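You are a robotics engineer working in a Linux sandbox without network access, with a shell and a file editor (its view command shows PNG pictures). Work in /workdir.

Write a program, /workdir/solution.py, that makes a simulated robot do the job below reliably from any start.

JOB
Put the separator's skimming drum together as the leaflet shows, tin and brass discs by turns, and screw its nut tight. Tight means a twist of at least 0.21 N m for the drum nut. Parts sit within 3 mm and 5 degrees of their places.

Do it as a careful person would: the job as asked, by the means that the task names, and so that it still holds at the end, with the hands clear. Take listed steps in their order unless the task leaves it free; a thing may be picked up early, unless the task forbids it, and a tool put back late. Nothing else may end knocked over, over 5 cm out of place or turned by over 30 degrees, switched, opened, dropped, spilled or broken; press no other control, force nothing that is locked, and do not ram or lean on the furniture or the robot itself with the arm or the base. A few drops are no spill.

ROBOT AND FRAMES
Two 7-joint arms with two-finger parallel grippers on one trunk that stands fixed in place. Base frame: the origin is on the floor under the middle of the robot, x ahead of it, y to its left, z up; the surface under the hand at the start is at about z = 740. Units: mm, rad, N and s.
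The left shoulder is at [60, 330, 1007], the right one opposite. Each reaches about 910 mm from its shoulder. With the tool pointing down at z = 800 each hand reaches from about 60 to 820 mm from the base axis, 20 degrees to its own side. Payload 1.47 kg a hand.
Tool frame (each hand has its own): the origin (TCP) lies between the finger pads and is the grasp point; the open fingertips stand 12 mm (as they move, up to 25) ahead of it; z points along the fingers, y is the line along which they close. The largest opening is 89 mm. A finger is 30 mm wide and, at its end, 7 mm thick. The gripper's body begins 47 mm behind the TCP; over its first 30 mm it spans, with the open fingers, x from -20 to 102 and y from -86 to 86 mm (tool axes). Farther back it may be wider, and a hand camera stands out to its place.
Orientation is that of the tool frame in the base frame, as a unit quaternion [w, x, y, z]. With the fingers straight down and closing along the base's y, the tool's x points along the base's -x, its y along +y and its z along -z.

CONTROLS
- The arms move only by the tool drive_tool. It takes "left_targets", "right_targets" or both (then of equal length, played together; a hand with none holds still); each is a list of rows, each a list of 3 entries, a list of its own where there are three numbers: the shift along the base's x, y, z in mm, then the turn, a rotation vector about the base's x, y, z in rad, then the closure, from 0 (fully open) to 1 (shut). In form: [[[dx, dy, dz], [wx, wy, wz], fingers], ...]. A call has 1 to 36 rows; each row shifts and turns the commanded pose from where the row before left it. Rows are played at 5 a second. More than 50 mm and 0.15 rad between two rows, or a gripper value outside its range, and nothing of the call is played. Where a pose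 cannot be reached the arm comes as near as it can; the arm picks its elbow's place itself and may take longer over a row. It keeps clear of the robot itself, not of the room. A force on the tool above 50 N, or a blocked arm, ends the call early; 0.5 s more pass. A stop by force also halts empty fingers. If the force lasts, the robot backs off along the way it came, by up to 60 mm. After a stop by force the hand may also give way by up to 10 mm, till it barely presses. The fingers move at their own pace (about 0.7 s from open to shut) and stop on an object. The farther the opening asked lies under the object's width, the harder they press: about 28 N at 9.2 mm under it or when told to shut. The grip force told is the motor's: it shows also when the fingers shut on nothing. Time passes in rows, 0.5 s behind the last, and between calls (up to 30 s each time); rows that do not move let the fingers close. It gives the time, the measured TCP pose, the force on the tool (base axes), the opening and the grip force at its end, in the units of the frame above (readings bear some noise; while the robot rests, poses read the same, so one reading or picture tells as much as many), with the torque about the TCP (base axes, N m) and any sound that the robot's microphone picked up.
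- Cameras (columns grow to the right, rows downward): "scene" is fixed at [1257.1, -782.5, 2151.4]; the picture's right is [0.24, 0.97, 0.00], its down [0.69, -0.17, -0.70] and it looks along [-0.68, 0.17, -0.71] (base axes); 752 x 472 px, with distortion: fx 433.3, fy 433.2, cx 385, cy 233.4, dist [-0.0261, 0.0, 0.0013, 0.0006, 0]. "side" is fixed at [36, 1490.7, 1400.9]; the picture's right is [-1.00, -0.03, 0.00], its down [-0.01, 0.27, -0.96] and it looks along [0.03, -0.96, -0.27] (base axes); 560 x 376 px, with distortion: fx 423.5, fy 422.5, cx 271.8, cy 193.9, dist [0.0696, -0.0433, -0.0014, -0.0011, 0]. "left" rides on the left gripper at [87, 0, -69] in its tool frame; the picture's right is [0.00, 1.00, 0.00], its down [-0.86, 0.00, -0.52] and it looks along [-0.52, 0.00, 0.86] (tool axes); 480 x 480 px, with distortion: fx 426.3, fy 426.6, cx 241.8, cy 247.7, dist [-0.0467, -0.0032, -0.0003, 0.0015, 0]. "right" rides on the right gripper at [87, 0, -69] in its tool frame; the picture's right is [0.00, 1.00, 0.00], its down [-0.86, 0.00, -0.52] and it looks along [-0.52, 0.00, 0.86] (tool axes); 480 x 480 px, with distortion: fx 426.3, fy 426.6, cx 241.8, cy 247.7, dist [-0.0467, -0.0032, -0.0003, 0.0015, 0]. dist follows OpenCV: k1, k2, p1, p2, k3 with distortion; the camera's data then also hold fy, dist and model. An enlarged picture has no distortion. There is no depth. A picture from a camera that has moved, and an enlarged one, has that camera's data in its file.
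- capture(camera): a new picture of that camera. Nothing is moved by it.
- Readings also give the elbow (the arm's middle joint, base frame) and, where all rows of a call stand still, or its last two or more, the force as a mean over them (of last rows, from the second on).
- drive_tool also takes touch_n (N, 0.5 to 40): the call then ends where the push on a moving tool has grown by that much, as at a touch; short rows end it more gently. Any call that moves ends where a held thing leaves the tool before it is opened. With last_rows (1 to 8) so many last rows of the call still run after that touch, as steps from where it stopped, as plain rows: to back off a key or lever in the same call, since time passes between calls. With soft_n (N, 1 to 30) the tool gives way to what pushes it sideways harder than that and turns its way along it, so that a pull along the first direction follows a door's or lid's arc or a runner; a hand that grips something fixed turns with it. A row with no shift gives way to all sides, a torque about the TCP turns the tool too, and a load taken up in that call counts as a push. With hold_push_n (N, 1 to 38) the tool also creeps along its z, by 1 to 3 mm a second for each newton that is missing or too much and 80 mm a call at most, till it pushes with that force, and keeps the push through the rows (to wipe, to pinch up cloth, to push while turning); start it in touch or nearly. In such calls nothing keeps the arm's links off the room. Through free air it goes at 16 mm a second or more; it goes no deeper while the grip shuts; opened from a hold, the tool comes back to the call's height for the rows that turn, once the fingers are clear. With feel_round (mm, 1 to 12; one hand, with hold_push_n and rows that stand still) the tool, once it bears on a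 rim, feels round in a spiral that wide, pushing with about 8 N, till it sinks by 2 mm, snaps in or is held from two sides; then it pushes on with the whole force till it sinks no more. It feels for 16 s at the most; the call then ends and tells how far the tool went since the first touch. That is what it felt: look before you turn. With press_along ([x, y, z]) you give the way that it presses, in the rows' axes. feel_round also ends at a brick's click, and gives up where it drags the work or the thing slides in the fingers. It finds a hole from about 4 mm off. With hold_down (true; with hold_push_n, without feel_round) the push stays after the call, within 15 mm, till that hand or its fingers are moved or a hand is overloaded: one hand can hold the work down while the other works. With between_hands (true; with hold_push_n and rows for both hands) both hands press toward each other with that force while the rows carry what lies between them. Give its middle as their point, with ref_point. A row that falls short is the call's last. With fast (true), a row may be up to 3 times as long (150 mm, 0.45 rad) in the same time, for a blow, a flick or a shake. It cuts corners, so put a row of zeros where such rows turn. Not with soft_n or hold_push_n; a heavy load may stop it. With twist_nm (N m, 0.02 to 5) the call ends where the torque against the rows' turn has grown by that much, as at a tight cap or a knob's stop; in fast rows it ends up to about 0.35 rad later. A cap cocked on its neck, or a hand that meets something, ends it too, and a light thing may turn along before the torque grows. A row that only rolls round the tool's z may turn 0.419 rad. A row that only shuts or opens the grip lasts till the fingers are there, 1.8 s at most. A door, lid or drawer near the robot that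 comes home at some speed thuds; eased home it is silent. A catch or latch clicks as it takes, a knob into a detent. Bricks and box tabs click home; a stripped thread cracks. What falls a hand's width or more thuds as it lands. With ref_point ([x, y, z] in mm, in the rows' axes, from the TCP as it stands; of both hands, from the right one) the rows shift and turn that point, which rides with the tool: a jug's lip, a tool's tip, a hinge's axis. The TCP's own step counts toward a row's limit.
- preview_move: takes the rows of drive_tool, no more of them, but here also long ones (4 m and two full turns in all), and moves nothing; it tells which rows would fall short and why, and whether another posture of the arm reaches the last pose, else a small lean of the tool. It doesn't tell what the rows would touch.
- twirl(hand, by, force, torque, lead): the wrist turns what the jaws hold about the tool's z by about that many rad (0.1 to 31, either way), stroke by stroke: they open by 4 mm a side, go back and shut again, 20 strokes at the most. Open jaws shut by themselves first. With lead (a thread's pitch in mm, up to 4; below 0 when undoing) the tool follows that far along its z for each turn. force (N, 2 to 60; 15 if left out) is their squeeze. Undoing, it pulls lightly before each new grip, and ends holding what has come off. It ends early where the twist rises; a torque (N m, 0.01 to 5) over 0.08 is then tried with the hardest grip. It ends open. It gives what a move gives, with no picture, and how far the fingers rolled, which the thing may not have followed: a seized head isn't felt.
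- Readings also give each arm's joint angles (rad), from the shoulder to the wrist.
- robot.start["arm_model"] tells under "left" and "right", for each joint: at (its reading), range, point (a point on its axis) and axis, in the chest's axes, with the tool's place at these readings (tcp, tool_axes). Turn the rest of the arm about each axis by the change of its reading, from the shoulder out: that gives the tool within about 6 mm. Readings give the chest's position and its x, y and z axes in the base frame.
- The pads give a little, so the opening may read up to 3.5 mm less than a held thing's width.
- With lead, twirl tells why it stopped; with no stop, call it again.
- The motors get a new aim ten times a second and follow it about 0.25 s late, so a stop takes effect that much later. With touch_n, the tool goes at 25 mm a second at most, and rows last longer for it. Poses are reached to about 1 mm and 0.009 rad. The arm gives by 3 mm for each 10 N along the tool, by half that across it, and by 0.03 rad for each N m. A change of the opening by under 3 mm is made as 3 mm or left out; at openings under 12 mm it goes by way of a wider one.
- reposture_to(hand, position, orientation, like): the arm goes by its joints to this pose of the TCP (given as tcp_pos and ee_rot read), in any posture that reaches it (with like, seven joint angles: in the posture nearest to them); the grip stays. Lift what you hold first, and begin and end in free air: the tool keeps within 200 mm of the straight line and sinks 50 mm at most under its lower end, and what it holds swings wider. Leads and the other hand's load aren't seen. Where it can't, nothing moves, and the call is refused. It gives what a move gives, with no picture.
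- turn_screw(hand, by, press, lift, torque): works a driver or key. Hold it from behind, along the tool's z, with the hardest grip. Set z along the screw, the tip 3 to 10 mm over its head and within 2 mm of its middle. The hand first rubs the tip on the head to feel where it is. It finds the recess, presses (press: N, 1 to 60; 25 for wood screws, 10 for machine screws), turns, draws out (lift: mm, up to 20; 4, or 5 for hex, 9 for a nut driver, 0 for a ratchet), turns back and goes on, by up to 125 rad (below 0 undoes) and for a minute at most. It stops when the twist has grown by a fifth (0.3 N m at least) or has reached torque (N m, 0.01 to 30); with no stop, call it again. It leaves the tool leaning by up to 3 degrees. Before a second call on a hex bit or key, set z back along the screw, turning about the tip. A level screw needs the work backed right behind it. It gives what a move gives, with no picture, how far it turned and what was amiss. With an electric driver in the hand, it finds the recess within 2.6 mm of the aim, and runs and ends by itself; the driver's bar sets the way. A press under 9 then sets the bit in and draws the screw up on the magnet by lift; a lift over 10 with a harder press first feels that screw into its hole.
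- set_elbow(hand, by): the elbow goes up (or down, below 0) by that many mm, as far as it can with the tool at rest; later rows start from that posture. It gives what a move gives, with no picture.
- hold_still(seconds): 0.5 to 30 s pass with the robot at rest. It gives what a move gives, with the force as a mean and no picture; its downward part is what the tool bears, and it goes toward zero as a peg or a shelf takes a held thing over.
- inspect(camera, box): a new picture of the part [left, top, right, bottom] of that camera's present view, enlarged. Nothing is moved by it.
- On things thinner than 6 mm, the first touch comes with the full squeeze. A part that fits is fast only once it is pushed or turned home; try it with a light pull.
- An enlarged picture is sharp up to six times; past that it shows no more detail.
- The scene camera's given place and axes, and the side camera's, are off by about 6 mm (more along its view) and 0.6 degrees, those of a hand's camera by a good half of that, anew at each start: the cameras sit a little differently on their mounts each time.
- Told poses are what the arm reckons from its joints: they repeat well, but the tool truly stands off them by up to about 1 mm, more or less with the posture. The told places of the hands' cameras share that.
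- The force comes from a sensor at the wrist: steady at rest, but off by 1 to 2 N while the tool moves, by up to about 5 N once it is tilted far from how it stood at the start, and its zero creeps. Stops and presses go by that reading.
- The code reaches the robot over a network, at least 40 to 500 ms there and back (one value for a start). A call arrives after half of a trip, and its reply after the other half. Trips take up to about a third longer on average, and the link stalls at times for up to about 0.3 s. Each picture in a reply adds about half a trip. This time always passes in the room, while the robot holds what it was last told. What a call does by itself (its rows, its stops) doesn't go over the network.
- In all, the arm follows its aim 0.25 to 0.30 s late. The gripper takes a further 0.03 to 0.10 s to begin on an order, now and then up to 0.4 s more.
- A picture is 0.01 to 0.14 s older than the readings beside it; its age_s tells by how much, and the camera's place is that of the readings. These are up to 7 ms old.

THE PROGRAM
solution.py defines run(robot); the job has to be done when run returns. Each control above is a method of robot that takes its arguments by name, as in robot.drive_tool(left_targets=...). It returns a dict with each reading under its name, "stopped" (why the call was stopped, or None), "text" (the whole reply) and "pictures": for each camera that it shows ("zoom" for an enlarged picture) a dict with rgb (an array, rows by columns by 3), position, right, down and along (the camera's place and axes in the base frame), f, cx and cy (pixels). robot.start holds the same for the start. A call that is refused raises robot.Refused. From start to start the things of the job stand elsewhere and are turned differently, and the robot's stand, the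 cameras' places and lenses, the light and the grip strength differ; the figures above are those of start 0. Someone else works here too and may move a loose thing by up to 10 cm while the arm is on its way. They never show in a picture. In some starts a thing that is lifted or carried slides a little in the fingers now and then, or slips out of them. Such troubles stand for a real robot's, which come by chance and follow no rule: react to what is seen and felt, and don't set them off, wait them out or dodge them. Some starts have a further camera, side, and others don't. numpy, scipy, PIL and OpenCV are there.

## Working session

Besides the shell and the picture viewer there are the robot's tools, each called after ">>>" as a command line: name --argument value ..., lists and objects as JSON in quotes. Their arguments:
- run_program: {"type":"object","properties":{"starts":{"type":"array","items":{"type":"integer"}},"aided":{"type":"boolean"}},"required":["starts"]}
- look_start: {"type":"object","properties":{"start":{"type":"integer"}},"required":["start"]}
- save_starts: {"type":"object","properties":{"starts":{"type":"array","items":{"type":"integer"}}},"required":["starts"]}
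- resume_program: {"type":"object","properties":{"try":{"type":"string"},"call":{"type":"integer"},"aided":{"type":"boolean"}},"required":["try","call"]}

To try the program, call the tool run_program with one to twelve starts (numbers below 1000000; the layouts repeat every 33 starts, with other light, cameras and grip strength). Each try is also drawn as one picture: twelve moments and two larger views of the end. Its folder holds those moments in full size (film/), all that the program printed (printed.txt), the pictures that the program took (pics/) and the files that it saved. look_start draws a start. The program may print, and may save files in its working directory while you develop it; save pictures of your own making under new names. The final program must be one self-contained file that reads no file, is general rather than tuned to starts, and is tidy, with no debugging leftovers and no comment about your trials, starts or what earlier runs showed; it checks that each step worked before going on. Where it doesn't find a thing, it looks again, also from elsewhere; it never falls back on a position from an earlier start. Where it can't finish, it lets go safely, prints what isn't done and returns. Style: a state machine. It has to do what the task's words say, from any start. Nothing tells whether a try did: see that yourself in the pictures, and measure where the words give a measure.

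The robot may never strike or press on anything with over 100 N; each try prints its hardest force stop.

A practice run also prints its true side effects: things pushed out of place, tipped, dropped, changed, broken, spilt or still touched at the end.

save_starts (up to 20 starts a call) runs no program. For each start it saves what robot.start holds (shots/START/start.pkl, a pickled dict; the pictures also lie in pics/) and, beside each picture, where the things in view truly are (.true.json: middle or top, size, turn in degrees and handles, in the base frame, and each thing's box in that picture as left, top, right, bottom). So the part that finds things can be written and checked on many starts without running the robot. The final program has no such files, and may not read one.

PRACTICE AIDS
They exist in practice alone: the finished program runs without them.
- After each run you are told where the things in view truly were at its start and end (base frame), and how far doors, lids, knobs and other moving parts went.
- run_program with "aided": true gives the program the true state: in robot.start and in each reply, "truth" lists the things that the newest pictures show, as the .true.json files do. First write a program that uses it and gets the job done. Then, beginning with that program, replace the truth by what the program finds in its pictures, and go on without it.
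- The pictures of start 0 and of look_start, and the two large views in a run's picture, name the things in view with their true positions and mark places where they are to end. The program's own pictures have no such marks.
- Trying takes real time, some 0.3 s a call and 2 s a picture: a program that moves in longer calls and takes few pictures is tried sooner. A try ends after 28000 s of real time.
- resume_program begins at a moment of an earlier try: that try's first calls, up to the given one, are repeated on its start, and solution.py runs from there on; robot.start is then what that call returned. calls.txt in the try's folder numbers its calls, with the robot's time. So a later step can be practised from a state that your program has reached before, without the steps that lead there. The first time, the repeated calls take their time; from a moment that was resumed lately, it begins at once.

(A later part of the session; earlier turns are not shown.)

>>> run_program --starts '[124,125,126,127,128,129,130,131,132,133,134,135]' --aided false

```text
start 124: the program ran to its end; ended at 565 s after 292 calls; force stops 0; side effects: none; picture: runs/053_start124/film.png
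truly, at the start (base frame, mm): sealing ring middle [730.0, 180.0, 762.0], turned -90.0 degrees; tin disc middle [555.0, 175.0, 775.0], turned -90.0 degrees; brass disc middle [555.0, -55.0, 775.0], turned -90.0 degrees; tin disc middle [555.0, 265.0, 775.0], turned -90.0 degrees; brass disc middle [555.0, -145.0, 775.0], turned -90.0 degrees; tin disc middle [640.0, 175.0, 775.0], turned -90.0 degrees; brass disc middle [640.0, -55.0, 775.0], turned -90.0 degrees; tin disc middle [640.0, 265.0, 775.0], turned -90.0 degrees; dividing disc middle [640.0, -145.0, 779.0], turned -90.0 degrees; drum hood middle [765.0, -141.0, 781.0], turned 173.0 degrees; drum nut middle [749.0, 13.0, 758.0], turned 108.0 degrees; drum foot middle [600.0, 60.0, 800.0], turned -90.0 degrees; drying board middle [640.0, 60.0, 763.0], turned -90.0 degrees
truly, at the end (base frame, mm): sealing ring middle [600.0, 59.0, 774.0], turned -104.0 degrees; tin disc middle [600.0, 59.0, 794.0], turned -90.0 degrees; brass disc middle [600.0, 59.0, 798.0], turned -91.0 degrees; tin disc middle [600.0, 59.0, 810.0], turned -88.0 degrees; brass disc middle [600.0, 59.0, 806.0], turned -91.0 degrees; tin disc middle [600.0, 60.0, 786.0], turned -88.0 degrees; brass disc middle [600.0, 59.0, 790.0], turned -90.0 degrees; tin disc middle [600.0, 59.0, 802.0], turned -90.0 degrees; dividing disc middle [600.0, 60.0, 818.0], turned -90.0 degrees; drum hood middle [600.0, 60.0, 805.0], turned 173.0 degrees; drum nut middle [600.0, 60.0, 841.0], turned 67.0 degrees; work kitchen light switch middle [901.0, 560.0, 1100.0], turned to 14.0 degrees (shut 0.0, open 14.0); drum foot middle [600.0, 60.0, 800.0], turned -90.0 degrees; drying board middle [640.0, 60.0, 763.0], turned -90.0 degrees; hall light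 switch middle [901.0, 655.0, 1100.0], turned to 14.0 degrees (shut 0.0, open 14.0)
truly, parts that move: work kitchen light switch turns from 0 (shut) to 14 (open) degrees: 14 at the start, 14 to 14 on the way, 14 at the end; hall light switch turns from 0 (shut) to 14 (open) degrees: 14 at the start, 14 to 14 on the way, 14 at the end; brown mailer back wall turns from 90 (shut) to 0 (open) degrees: 0 at the start, 0 to 0 on the way, 0 at the end; brown mailer front wall turns from 90 (shut) to 0 (open) degrees: 0 at the start, 0 to 0 on the way, 0 at the end; brown mailer lid turns from 90 (shut) to 0 (open) degrees: 0 at the start, 0 to 0 on the way, 0 at the end; brown mailer tuck flap turns from 90 (shut) to 0 (open) degrees: 0 at the start, 0 to 0 on the way, 0 at the end

start 125: the program ran to its end; ended at 626 s after 290 calls; force stops 0; side effects: none; picture: runs/053_start125/film.png
truly, at the start (base frame, mm): sealing ring middle [730.0, 130.0, 762.0], turned -90.0 degrees; tin disc middle [555.0, 125.0, 775.0], turned -90.0 degrees; brass disc middle [555.0, -105.0, 775.0], turned -90.0 degrees; tin disc middle [555.0, 215.0, 775.0], turned -90.0 degrees; brass disc middle [555.0, -195.0, 775.0], turned -90.0 degrees; tin disc middle [640.0, 125.0, 775.0], turned -90.0 degrees; brass disc middle [640.0, -105.0, 775.0], turned -90.0 degrees; tin disc middle [640.0, 215.0, 775.0], turned -90.0 degrees; dividing disc middle [640.0, -195.0, 779.0], turned -90.0 degrees; drum hood middle [726.0, -143.0, 781.0], turned -84.0 degrees; drum nut middle [755.0, 39.0, 758.0], turned -107.0 degrees; drum foot middle [600.0, 10.0, 800.0], turned -90.0 degrees; drying board middle [640.0, 10.0, 763.0], turned -90.0 degrees
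truly, at the end (base frame, mm): sealing ring middle [600.0, 11.0, 774.0], turned -95.0 degrees; tin disc middle [600.0, 9.0, 794.0], turned -91.0 degrees; brass disc middle [599.0, 10.0, 798.0], turned -91.0 degrees; tin disc middle [600.0, 10.0, 810.0], turned -90.0 degrees; brass disc middle [600.0, 10.0, 806.0], turned -91.0 degrees; tin disc middle [599.0, 10.0, 786.0], turned -90.0 degrees; tin disc middle [599.0, 10.0, 802.0], turned -91.0 degrees; dividing disc middle [600.0, 10.0, 818.0], turned -92.0 degrees; drum hood middle [599.0, 10.0, 805.0], turned -86.0 degrees; drum nut middle [600.0, 10.0, 841.0], turned -139.0 degrees; work kitchen light switch middle [901.0, 510.0, 1100.0], turned to 14.0 degrees (shut 0.0, open 14.0)
truly, parts that move: work kitchen light switch turns from 0 (shut) to 14 (open) degrees: 14 at the start, 14 to 14 on the way, 14 at the end

start 126: the program ran to its end; ended at 600 s after 277 calls; force stops 0; side effects: none; picture: runs/053_start126/film.png
truly, at the start (base frame, mm): sealing ring middle [730.0, 130.0, 762.0], turned -90.0 degrees; tin disc middle [555.0, 125.0, 775.0], turned -90.0 degrees; brass disc middle [555.0, -105.0, 775.0], turned -90.0 degrees; tin disc middle [555.0, 215.0, 775.0], turned -90.0 degrees; brass disc middle [555.0, -195.0, 775.0], turned -90.0 degrees; tin disc middle [640.0, 125.0, 775.0], turned -90.0 degrees; brass disc middle [640.0, -105.0, 775.0], turned -90.0 degrees; tin disc middle [640.0, 215.0, 775.0], turned -90.0 degrees; dividing disc middle [640.0, -195.0, 779.0], turned -90.0 degrees; drum hood middle [760.0, -125.0, 781.0], turned -175.0 degrees; drum nut middle [755.0, -20.0, 758.0], turned 77.0 degrees; drum foot middle [600.0, 10.0, 800.0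], turned -90.0 degrees; drying board middle [640.0, 10.0, 763.0], turned -90.0 degrees
truly, at the end (base frame, mm): sealing ring middle [600.0, 10.0, 774.0], turned -100.0 degrees; tin disc middle [601.0, 9.0, 794.0], turned -90.0 degrees; brass disc middle [601.0, 9.0, 798.0], turned -88.0 degrees; tin disc middle [601.0, 9.0, 810.0], turned -91.0 degrees; brass disc middle [601.0, 9.0, 806.0], turned -91.0 degrees; tin disc middle [600.0, 9.0, 786.0], turned -91.0 degrees; brass disc middle [601.0, 9.0, 790.0], turned -94.0 degrees; tin disc middle [601.0, 10.0, 802.0], turned -91.0 degrees; drum hood middle [601.0, 9.0, 805.0], turned -177.0 degrees; drum nut middle [600.0, 10.0, 841.0], turned 47.0 degrees; drum foot middle [600.0, 10.0, 800.0], turned -91.0 degrees
truly, parts that move: brown mailer back wall turns from 90 (shut) to 0 (open) degrees: 0 at the start, 0 to 0 on the way, 0 at the end; brown mailer front wall turns from 90 (shut) to 0 (open) degrees: 0 at the start, 0 to 0 on the way, 0 at the end; brown mailer lid turns from 90 (shut) to 0 (open) degrees: 0 at the start, 0 to 0 on the way, 0 at the end

start 127: the program ran to its end; ended at 633 s after 282 calls; force stops 0; side effects: none; picture: runs/053_start127/film.png
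truly, at the start (base frame, mm): sealing ring middle [730.0, 130.0, 762.0], turned -90.0 degrees; tin disc middle [555.0, 125.0, 775.0], turned -90.0 degrees; brass disc middle [555.0, -105.0, 775.0], turned -90.0 degrees; tin disc middle [555.0, 215.0, 775.0], turned -90.0 degrees; brass disc middle [555.0, -195.0, 775.0], turned -90.0 degrees; tin disc middle [640.0, 125.0, 775.0], turned -90.0 degrees; brass disc middle [640.0, -105.0, 775.0], turned -90.0 degrees; tin disc middle [640.0, 215.0, 775.0], turned -90.0 degrees; dividing disc middle [640.0, -195.0, 779.0], turned -90.0 degrees; drum hood middle [766.0, -172.0, 781.0], turned -78.0 degrees; drum nut middle [753.0, -31.0, 758.0], turned -64.0 degrees; drum foot middle [600.0, 10.0, 800.0], turned -90.0 degrees; drying board middle [640.0, 10.0, 763.0], turned -90.0 degrees
truly, at the end (base frame, mm): sealing ring middle [600.0, 10.0, 774.0], turned -93.0 degrees; tin disc middle [600.0, 10.0, 794.0], turned -90.0 degrees; brass disc middle [600.0, 10.0, 798.0], turned -90.0 degrees; tin disc middle [600.0, 10.0, 810.0], turned -88.0 degrees; brass disc middle [600.0, 10.0, 806.0], turned -88.0 degrees; tin disc middle [600.0, 10.0, 786.0], turned -89.0 degrees; brass disc middle [599.0, 10.0, 790.0], turned -89.0 degrees; tin disc middle [600.0, 10.0, 802.0], turned -89.0 degrees; dividing disc middle [600.0, 10.0, 818.0], turned -88.0 degrees; drum hood middle [601.0, 9.0, 805.0], turned -78.0 degrees; drum nut middle [600.0, 10.0, 841.0], turned -101.0 degrees; work kitchen light switch middle [901.0, 510.0, 1100.0], turned to 14.0 degrees (shut 0.0, open 14.0); hall light switch middle [901.0, 605.0, 1100.0], turned to 14.0 degrees (shut 0.0, open 14.0); key dish middle [765.0, 740.0, 856.0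], turned -77.0 degrees
truly, parts that move: work kitchen light switch turns from 0 (shut) to 14 (open) degrees: 14 at the start, 14 to 14 on the way, 14 at the end; hall light switch turns from 0 (shut) to 14 (open) degrees: 14 at the start, 14 to 14 on the way, 14 at the end; brown mailer back wall turns from 90 (shut) to 0 (open) degrees: 0 at the start, 0 to 0 on the way, 0 at the end; brown mailer front wall turns from 90 (shut) to 0 (open) degrees: 0 at the start, 0 to 0 on the way, 0 at the end; brown mailer lid turns from 90 (shut) to 0 (open) degrees: 0 at the start, 0 to 0 on the way, 0 at the end; brown mailer tuck flap turns from 90 (shut) to 0 (open) degrees: 0 at the start, 0 to 0 on the way, 0 at the end

start 128: the program ran to its end; ended at 708 s after 294 calls; force stops 0; side effects: none; picture: runs/053_start128/film.png
truly, at the start (base frame, mm): tin disc middle [555.0, 125.0, 775.0], turned -90.0 degrees; brass disc middle [555.0, -105.0, 775.0], turned -90.0 degrees; tin disc middle [555.0, 215.0, 775.0], turned -90.0 degrees; brass disc middle [555.0, -195.0, 775.0], turned -90.0 degrees; tin disc middle [640.0, 125.0, 775.0], turned -90.0 degrees; brass disc middle [640.0, -105.0, 775.0], turned -90.0 degrees; tin disc middle [640.0, 215.0, 775.0], turned -90.0 degrees; dividing disc middle [640.0, -195.0, 779.0], turned -90.0 degrees; drum hood middle [766.0, -193.0, 781.0], turned -81.0 degrees; key dish middle [765.0, 740.0, 856.0], turned -77.0 degrees; shoe brush drawer middle [709.0, 755.0, 739.0], slid to 0.0 (shut 0.0, open 192.0); drum foot middle [600.0, 10.0, 800.0], turned -90.0 degrees; hall light switch middle [901.0, 605.0, 1100.0], turned to 14.0 degrees (shut 0.0, open 14.0)
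truly, at the end (base frame, mm): sealing ring middle [600.0, 11.0, 774.0], turned -91.0 degrees; dividing disc middle [600.0, 9.0, 818.0], turned -85.0 degrees; drum hood middle [600.0, 10.0, 805.0], turned -80.0 degrees; drum nut middle [600.0, 10.0, 841.0], turned 11.0 degrees; work kitchen light switch middle [901.0, 510.0, 1100.0], turned to 14.0 degrees (shut 0.0, open 14.0); hall light switch middle [901.0, 605.0, 1100.0], turned to 14.0 degrees (shut 0.0, open 14.0); key dish middle [765.0, 740.0, 856.0], turned -77.0 degrees; drum foot middle [600.0, 10.0, 800.0], turned -89.0 degrees
truly, parts that move: shoe brush drawer slides from 0 (shut) to 192 (open) mm: 0 at the start, 0 to 0 on the way, 0 at the end; hall light switch turns from 0 (shut) to 14 (open) degrees: 14 at the start, 14 to 14 on the way, 14 at the end; brown mailer left inner wall turns from 90 (shut) to 0 (open) degrees: 0 at the start, 0 to 0 on the way, 0 at the end; brown mailer left front ear turns from 90 (shut) to 0 (open) degrees: -0 at the start, -0 to -0 on the way, -0 at the end; brown mailer front wall turns from 90 (shut) to 0 (open) degrees: 0 at the start, 0 to 0 on the way, 0 at the end; brown mailer back wall turns from 90 (shut) to 0 (open) degrees: 0 at the start, 0 to 0 on the way, 0 at the end; brown mailer lid turns from 90 (shut) to 0 (open) degrees: 0 at the start, 0 to 0 on the way, 0 at the end; brown mailer tuck flap turns from 90 (shut) to 0 (open) degrees: 0 at the start, 0 to 0 on the way, 0 at the end

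start 129: the program ran to its end; ended at 744 s after 292 calls; force stops 0; side effects: none; picture: runs/053_start129/film.png
truly, at the start (base frame, mm): sealing ring middle [730.0, 130.0, 762.0], turned -90.0 degrees; tin disc middle [555.0, 125.0, 775.0], turned -90.0 degrees; brass disc middle [555.0, -105.0, 775.0], turned -90.0 degrees; tin disc middle [555.0, 215.0, 775.0], turned -90.0 degrees; brass disc middle [555.0, -195.0, 775.0], turned -90.0 degrees; tin disc middle [640.0, 125.0, 775.0], turned -90.0 degrees; brass disc middle [640.0, -105.0, 775.0], turned -90.0 degrees; tin disc middle [640.0, 215.0, 775.0], turned -90.0 degrees; dividing disc middle [640.0, -195.0, 779.0], turned -90.0 degrees; drum hood middle [764.0, -139.0, 781.0], turned -169.0 degrees; drum nut middle [754.0, -35.0, 758.0], turned 74.0 degrees; drum foot middle [600.0, 10.0, 800.0], turned -90.0 degrees; drying board middle [640.0, 10.0, 763.0], turned -90.0 degrees
truly, at the end (base frame, mm): sealing ring middle [600.0, 11.0, 774.0], turned -83.0 degrees; tin disc middle [600.0, 11.0, 794.0], turned -88.0 degrees; brass disc middle [600.0, 11.0, 798.0], turned -88.0 degrees; tin disc middle [600.0, 11.0, 810.0], turned -87.0 degrees; brass disc middle [600.0, 11.0, 806.0], turned -85.0 degrees; tin disc middle [600.0, 11.0, 786.0], turned -88.0 degrees; brass disc middle [600.0, 11.0, 790.0], turned -88.0 degrees; tin disc middle [600.0, 11.0, 802.0], turned -88.0 degrees; dividing disc middle [600.0, 11.0, 818.0], turned -87.0 degrees; drum hood middle [601.0, 11.0, 805.0], turned -167.0 degrees; drum nut middle [600.0, 11.0, 841.0], turned 50.0 degrees; work kitchen light switch middle [901.0, 510.0, 1100.0], turned to 14.0 degrees (shut 0.0, open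 14.0); hall light switch middle [901.0, 605.0, 1100.0], turned to 14.0 degrees (shut 0.0, open 14.0); key dish middle [765.0, 740.0, 856.0], turned -77.0 degrees; drum foot middle [600.0, 11.0, 800.0], turned -89.0 degrees
truly, parts that move: work kitchen light switch turns from 0 (shut) to 14 (open) degrees: 14 at the start, 14 to 14 on the way, 14 at the end; hall light switch turns from 0 (shut) to 14 (open) degrees: 14 at the start, 14 to 14 on the way, 14 at the end; brown mailer right outer wall turns from 90 (shut) to 0 (open) degrees: 0 at the start, 0 to 0 on the way, 0 at the end; brown mailer right inner wall turns from 90 (shut) to 0 (open) degrees: 0 at the start, 0 to 0 on the way, 0 at the end

start 130: the program ran to its end; ended at 591 s after 278 calls; force stops 0; side effects: none; picture: runs/053_start130/film.png
truly, at the start (base frame, mm): sealing ring middle [730.0, 230.0, 762.0], turned -90.0 degrees; tin disc middle [555.0, 225.0, 775.0], turned -90.0 degrees; brass disc middle [555.0, -5.0, 775.0], turned -90.0 degrees; tin disc middle [555.0, 315.0, 775.0], turned -90.0 degrees; brass disc middle [555.0, -95.0, 775.0], turned -90.0 degrees; tin disc middle [640.0, 225.0, 775.0], turned -90.0 degrees; brass disc middle [640.0, -5.0, 775.0], turned -90.0 degrees; tin disc middle [640.0, 315.0, 775.0], turned -90.0 degrees; dividing disc middle [640.0, -95.0, 779.0], turned -90.0 degrees; drum hood middle [750.0, -73.0, 781.0], turned 104.0 degrees; drum nut middle [752.0, 84.0, 758.0], turned 43.0 degrees; drum foot middle [600.0, 110.0, 800.0], turned -90.0 degrees; drying board middle [640.0, 110.0, 763.0], turned -90.0 degrees
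truly, at the end (base frame, mm): sealing ring middle [600.0, 111.0, 774.0], turned -87.0 degrees; brass disc middle [600.0, 110.0, 798.0], turned -86.0 degrees; tin disc middle [600.0, 110.0, 810.0], turned -87.0 degrees; brass disc middle [601.0, 110.0, 806.0], turned -87.0 degrees; brass disc middle [601.0, 110.0, 790.0], turned -87.0 degrees; dividing disc middle [600.0, 111.0, 818.0], turned 33.0 degrees; drum hood middle [600.0, 111.0, 805.0], turned 105.0 degrees; drum nut middle [600.0, 110.0, 841.0], turned 17.0 degrees; drum foot middle [600.0, 110.0, 800.0], turned -88.0 degrees; drying board middle [640.0, 110.0, 763.0], turned -90.0 degrees; work kitchen light switch middle [901.0, 610.0, 1100.0], turned to 14.0 degrees (shut 0.0, open 14.0)
truly, parts that move: work kitchen light switch turns from 0 (shut) to 14 (open) degrees: 14 at the start, 14 to 14 on the way, 14 at the end; brown mailer back wall turns from 90 (shut) to 0 (open) degrees: 0 at the start, 0 to 0 on the way, 0 at the end; brown mailer front wall turns from 90 (shut) to 0 (open) degrees: 0 at the start, 0 to 0 on the way, 0 at the end; brown mailer lid turns from 90 (shut) to 0 (open) degrees: 0 at the start, 0 to 0 on the way, 0 at the end

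start 131: the program ran to its end; ended at 643 s after 275 calls; force stops 0; side effects: none; picture: runs/053_start131/film.png
truly, at the start (base frame, mm): sealing ring middle [730.0, 130.0, 762.0], turned -90.0 degrees; tin disc middle [555.0, 125.0, 775.0], turned -90.0 degrees; brass disc middle [555.0, -105.0, 775.0], turned -90.0 degrees; tin disc middle [555.0, 215.0, 775.0], turned -90.0 degrees; brass disc middle [555.0, -195.0, 775.0], turned -90.0 degrees; tin disc middle [640.0, 125.0, 775.0], turned -90.0 degrees; brass disc middle [640.0, -105.0, 775.0], turned -90.0 degrees; tin disc middle [640.0, 215.0, 775.0], turned -90.0 degrees; dividing disc middle [640.0, -195.0, 779.0], turned -90.0 degrees; drum hood middle [730.0, -201.0, 781.0], turned -105.0 degrees; drum nut middle [744.0, -46.0, 758.0], turned -174.0 degrees; drum foot middle [600.0, 10.0, 800.0], turned -90.0 degrees; drying board middle [640.0, 10.0, 763.0], turned -90.0 degrees
truly, at the end (base frame, mm): sealing ring middle [600.0, 10.0, 774.0], turned -89.0 degrees; tin disc middle [600.0, 10.0, 794.0], turned -90.0 degrees; brass disc middle [600.0, 10.0, 798.0], turned -90.0 degrees; tin disc middle [600.0, 10.0, 810.0], turned -90.0 degrees; brass disc middle [600.0, 9.0, 806.0], turned -91.0 degrees; tin disc middle [600.0, 9.0, 786.0], turned -90.0 degrees; brass disc middle [599.0, 10.0, 790.0], turned -90.0 degrees; tin disc middle [600.0, 10.0, 802.0], turned -90.0 degrees; dividing disc middle [600.0, 9.0, 818.0], turned -91.0 degrees; drum hood middle [599.0, 10.0, 805.0], turned -105.0 degrees; drum nut middle [600.0, 10.0, 841.0], turned 155.0 degrees; work kitchen light switch middle [901.0, 510.0, 1100.0], turned to 14.0 degrees (shut 0.0, open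 14.0)
truly, parts that move: work kitchen light switch turns from 0 (shut) to 14 (open) degrees: 14 at the start, 14 to 14 on the way, 14 at the end

start 132: the program ran to its end; ended at 558 s after 280 calls; force stops 0; side effects: none; picture: runs/053_start132/film.png
truly, at the start (base frame, mm): tin disc middle [555.0, 125.0, 775.0], turned -90.0 degrees; brass disc middle [555.0, -105.0, 775.0], turned -90.0 degrees; tin disc middle [555.0, 215.0, 775.0], turned -90.0 degrees; brass disc middle [555.0, -195.0, 775.0], turned -90.0 degrees; tin disc middle [640.0, 125.0, 775.0], turned -90.0 degrees; brass disc middle [640.0, -105.0, 775.0], turned -90.0 degrees; tin disc middle [640.0, 215.0, 775.0], turned -90.0 degrees; dividing disc middle [640.0, -195.0, 779.0], turned -90.0 degrees; drum hood middle [730.0, -110.0, 781.0], turned -90.0 degrees; drum foot middle [600.0, 10.0, 800.0], turned -90.0 degrees
truly, at the end (base frame, mm): sealing ring middle [600.0, 10.0, 774.0], turned -72.0 degrees; tin disc middle [599.0, 10.0, 794.0], turned -83.0 degrees; brass disc middle [599.0, 10.0, 798.0], turned -88.0 degrees; tin disc middle [599.0, 10.0, 810.0], turned -92.0 degrees; brass disc middle [599.0, 10.0, 806.0], turned -94.0 degrees; tin disc middle [599.0, 10.0, 786.0], turned -77.0 degrees; brass disc middle [600.0, 10.0, 790.0], turned -83.0 degrees; tin disc middle [599.0, 10.0, 802.0], turned -94.0 degrees; drum hood middle [601.0, 10.0, 805.0], turned -87.0 degrees; work kitchen light switch middle [901.0, 510.0, 1100.0], turned to 14.0 degrees (shut 0.0, open 14.0); hall light switch middle [901.0, 605.0, 1100.0], turned to 14.0 degrees (shut 0.0, open 14.0); key dish middle [765.0, 740.0, 856.0], turned -77.0 degrees
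truly, parts that move: brown mailer left front ear turns from 90 (shut) to 0 (open) degrees: -0 at the start, -0 to -0 on the way, -0 at the end; brown mailer back wall turns from 90 (shut) to 0 (open) degrees: 0 at the start, 0 to 0 on the way, 0 at the end; brown mailer front wall turns from 90 (shut) to 0 (open) degrees: 0 at the start, 0 to 0 on the way, 0 at the end; brown mailer lid turns from 90 (shut) to 0 (open) degrees: 0 at the start, 0 to 0 on the way, 0 at the end; brown mailer tuck flap turns from 90 (shut) to 0 (open) degrees: 0 at the start, 0 to 0 on the way, 0 at the end; work kitchen light switch turns from 0 (shut) to 14 (open) degrees: 14 at the start, 14 to 14 on the way, 14 at the end; hall light switch turns from 0 (shut) to 14 (open) degrees: 14 at the start, 14 to 14 on the way, 14 at the end

start 133: the program ran to its end; ended at 698 s after 290 calls; force stops 0; side effects: none; picture: runs/053_start133/film.png
truly, at the start (base frame, mm): sealing ring middle [730.0, 30.0, 762.0], turned -90.0 degrees; tin disc middle [555.0, 25.0, 775.0], turned -90.0 degrees; brass disc middle [555.0, -205.0, 775.0], turned -90.0 degrees; tin disc middle [555.0, 115.0, 775.0], turned -90.0 degrees; brass disc middle [555.0, -295.0, 775.0], turned -90.0 degrees; tin disc middle [640.0, 25.0, 775.0], turned -90.0 degrees; brass disc middle [640.0, -205.0, 775.0], turned -90.0 degrees; tin disc middle [640.0, 115.0, 775.0], turned -90.0 degrees; dividing disc middle [640.0, -295.0, 779.0], turned -90.0 degrees; drum hood middle [760.0, -215.0, 781.0], turned -107.0 degrees; drum nut middle [725.0, -90.0, 758.0], turned -90.0 degrees; drum foot middle [600.0, -90.0, 800.0], turned -90.0 degrees; drying board middle [640.0, -90.0, 763.0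], turned -90.0 degrees
truly, at the end (base frame, mm): sealing ring middle [600.0, -91.0, 774.0], turned -105.0 degrees; tin disc middle [601.0, -90.0, 794.0], turned -88.0 degrees; brass disc middle [600.0, -90.0, 798.0], turned -89.0 degrees; tin disc middle [601.0, -90.0, 810.0], turned -88.0 degrees; brass disc middle [600.0, -90.0, 806.0], turned -89.0 degrees; tin disc middle [601.0, -90.0, 786.0], turned -88.0 degrees; brass disc middle [600.0, -90.0, 790.0], turned -89.0 degrees; tin disc middle [600.0, -90.0, 802.0], turned -89.0 degrees; dividing disc middle [600.0, -91.0, 818.0], turned -88.0 degrees; drum hood middle [601.0, -90.0, 805.0], turned -96.0 degrees; key dish middle [765.0, 640.0, 856.0], turned -77.0 degrees; work kitchen light switch middle [901.0, 410.0, 1100.0], turned to 14.0 degrees (shut 0.0, open 14.0); hall light switch middle [901.0, 505.0, 1100.0], turned to 14.0 degrees (shut 0.0, open 14.0); drum foot middle [600.0, -90.0, 800.0], turned -89.0 degrees; shoe brush drawer middle [709.0, 655.0, 739.0], slid to 0.0 (shut 0.0, open 192.0); drying board middle [640.0, -90.0, 763.0], turned -90.0 degrees
truly, parts that move: work kitchen light switch turns from 0 (shut) to 14 (open) degrees: 14 at the start, 14 to 14 on the way, 14 at the end; hall light switch turns from 0 (shut) to 14 (open) degrees: 14 at the start, 14 to 14 on the way, 14 at the end; shoe brush drawer slides from 0 (shut) to 192 (open) mm: 0 at the start, 0 to 0 on the way, 0 at the end; brown mailer back wall turns from 90 (shut) to 0 (open) degrees: 0 at the start, 0 to 0 on the way, 0 at the end; brown mailer front wall turns from 90 (shut) to 0 (open) degrees: 0 at the start, 0 to 0 on the way, 0 at the end; brown mailer right front ear turns from 90 (shut) to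 0 (open) degrees: -0 at the start, -0 to -0 on the way, -0 at the end; brown mailer lid turns from 90 (shut) to 0 (open) degrees: 0 at the start, 0 to 0 on the way, 0 at the end

start 134: the program ran to its end; ended at 684 s after 292 calls; force stops 0; side effects: none; picture: runs/053_start134/film.png
truly, at the start (base frame, mm): sealing ring middle [730.0, 130.0, 762.0], turned -90.0 degrees; tin disc middle [555.0, 125.0, 775.0], turned -90.0 degrees; brass disc middle [555.0, -105.0, 775.0], turned -90.0 degrees; tin disc middle [555.0, 215.0, 775.0], turned -90.0 degrees; brass disc middle [555.0, -195.0, 775.0], turned -90.0 degrees; tin disc middle [640.0, 125.0, 775.0], turned -90.0 degrees; brass disc middle [640.0, -105.0, 775.0], turned -90.0 degrees; tin disc middle [640.0, 215.0, 775.0], turned -90.0 degrees; dividing disc middle [640.0, -195.0, 779.0], turned -90.0 degrees; drum hood middle [730.0, -84.0, 781.0], turned -56.0 degrees; drum nut middle [772.0, 40.0, 758.0], turned 51.0 degrees; drum foot middle [600.0, 10.0, 800.0], turned -90.0 degrees; drying board middle [640.0, 10.0, 763.0], turned -90.0 degrees
truly, at the end (base frame, mm): sealing ring middle [600.0, 11.0, 774.0], turned -91.0 degrees; tin disc middle [600.0, 10.0, 794.0], turned -89.0 degrees; brass disc middle [600.0, 10.0, 798.0], turned -89.0 degrees; brass disc middle [601.0, 10.0, 806.0], turned -89.0 degrees; brass disc middle [601.0, 10.0, 790.0], turned -89.0 degrees; dividing disc middle [600.0, 10.0, 818.0], turned -88.0 degrees; drum hood middle [600.0, 10.0, 805.0], turned -59.0 degrees; drum nut middle [600.0, 10.0, 841.0], turned 22.0 degrees; key dish middle [765.0, 740.0, 856.0], turned -77.0 degrees
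truly, parts that move: brown mailer back wall turns from 90 (shut) to 0 (open) degrees: 0 at the start, 0 to 0 on the way, 0 at the end; brown mailer front wall turns from 90 (shut) to 0 (open) degrees: 0 at the start, 0 to 0 on the way, 0 at the end; brown mailer lid turns from 90 (shut) to 0 (open) degrees: 0 at the start, 0 to 0 on the way, 0 at the end

start 135: the program ran to its end; ended at 604 s after 277 calls; force stops 0; side effects: none; picture: runs/053_start135/film.png
truly, at the start (base frame, mm): sealing ring middle [730.0, 80.0, 762.0], turned -90.0 degrees; tin disc middle [555.0, 75.0, 775.0], turned -90.0 degrees; brass disc middle [555.0, -155.0, 775.0], turned -90.0 degrees; tin disc middle [555.0, 165.0, 775.0], turned -90.0 degrees; brass disc middle [555.0, -245.0, 775.0], turned -90.0 degrees; tin disc middle [640.0, 75.0, 775.0], turned -90.0 degrees; brass disc middle [640.0, -155.0, 775.0], turned -90.0 degrees; tin disc middle [640.0, 165.0, 775.0], turned -90.0 degrees; dividing disc middle [640.0, -245.0, 779.0], turned -90.0 degrees; drum hood middle [748.0, -127.0, 781.0], turned 95.0 degrees; drum nut middle [764.0, -36.0, 758.0], turned -62.0 degrees; drum foot middle [600.0, -40.0, 800.0], turned -90.0 degrees; drying board middle [640.0, -40.0, 763.0], turned -90.0 degrees
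truly, at the end (base frame, mm): sealing ring middle [600.0, -41.0, 774.0], turned -93.0 degrees; tin disc middle [601.0, -40.0, 794.0], turned -88.0 degrees; brass disc middle [600.0, -40.0, 798.0], turned -88.0 degrees; tin disc middle [600.0, -40.0, 810.0], turned -88.0 degrees; brass disc middle [601.0, -40.0, 806.0], turned -88.0 degrees; tin disc middle [600.0, -40.0, 786.0], turned -88.0 degrees; brass disc middle [600.0, -40.0, 790.0], turned -90.0 degrees; tin disc middle [601.0, -40.0, 802.0], turned -87.0 degrees; dividing disc middle [601.0, -40.0, 818.0], turned -87.0 degrees; drum hood middle [600.0, -40.0, 805.0], turned 96.0 degrees; drum nut middle [600.0, -40.0, 841.0], turned -89.0 degrees; work kitchen light switch middle [901.0, 460.0, 1100.0], turned to 14.0 degrees (shut 0.0, open 14.0); key dish middle [765.0, 690.0, 856.0], turned -77.0 degrees; hall light switch middle [901.0, 555.0, 1100.0], turned to 14.0 degrees (shut 0.0, open 14.0); drum foot middle [600.0, -40.0, 800.0], turned -89.0 degrees; shoe brush drawer middle [709.0, 705.0, 739.0], slid to 0.0 (shut 0.0, open 192.0)
truly, parts that move: work kitchen light switch turns from 0 (shut) to 14 (open) degrees: 14 at the start, 14 to 14 on the way, 14 at the end; hall light switch turns from 0 (shut) to 14 (open) degrees: 14 at the start, 14 to 14 on the way, 14 at the end; shoe brush drawer slides from 0 (shut) to 192 (open) mm: 0 at the start, 0 to 0 on the way, 0 at the end; brown mailer back wall turns from 90 (shut) to 0 (open) degrees: 0 at the start, 0 to 0 on the way, 0 at the end; brown mailer front wall turns from 90 (shut) to 0 (open) degrees: 0 at the start, 0 to 0 on the way, 0 at the end; brown mailer lid turns from 90 (shut) to 0 (open) degrees: 0 at the start, 0 to 0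 on the way, 0 at the end
```

```bash
cd /workdir && for d in runs/053_start*; do echo "== $d: $(cat $d/printed.txt | tr '\n' '|')"; done; python3 ends.py 053; cat ends.py; ls runs/053_start132; tail -12 runs/053_start132/calls.txt | cut -c1-260
```

```text
== runs/053_start124: 
== runs/053_start125: 
== runs/053_start126: 
== runs/053_start127: 
== runs/053_start128: 
== runs/053_start129: 
== runs/053_start130: 
== runs/053_start131: 
== runs/053_start132: 
== runs/053_start133: 
== runs/053_start134: 
== runs/053_start135: 
import sys,glob,cv2,numpy as np,os
ims=[]
for d in sorted(glob.glob(f'runs/{sys.argv[1]}_start*')):
    f=sorted(glob.glob(d+'/pics/*_left.png')+glob.glob(d+'/pics/*_right.png'))[-1]
    im=cv2.imread(f)[130:400,120:360]; im=cv2.resize(im,None,fx=1.1,fy=1.1)
    cv2.putText(im,d.split('start')[1],(4,16),0,0.6,(0,0,255),2); ims.append(im)
while len(ims)%6: ims.append(ims[0]*0)
cv2.imwrite('view/ends.png',np.vstack([np.hstack(ims[i:i+6]) for i in range(0,len(ims),6)]))
calls.txt
film
film.png
pics
printed.txt
solution.py
269 494.2 s drive_tool
270 495.2 s drive_tool
271 498.5 s drive_tool
272 498.6 s capture
273 500.1 s drive_tool
274 501.6 s drive_tool
275 550.6 s twirl
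276 551.7 s drive_tool
277 552.7 s drive_tool
278 554.4 s drive_tool
279 554.5 s capture
280 557.5 s drive_tool
```

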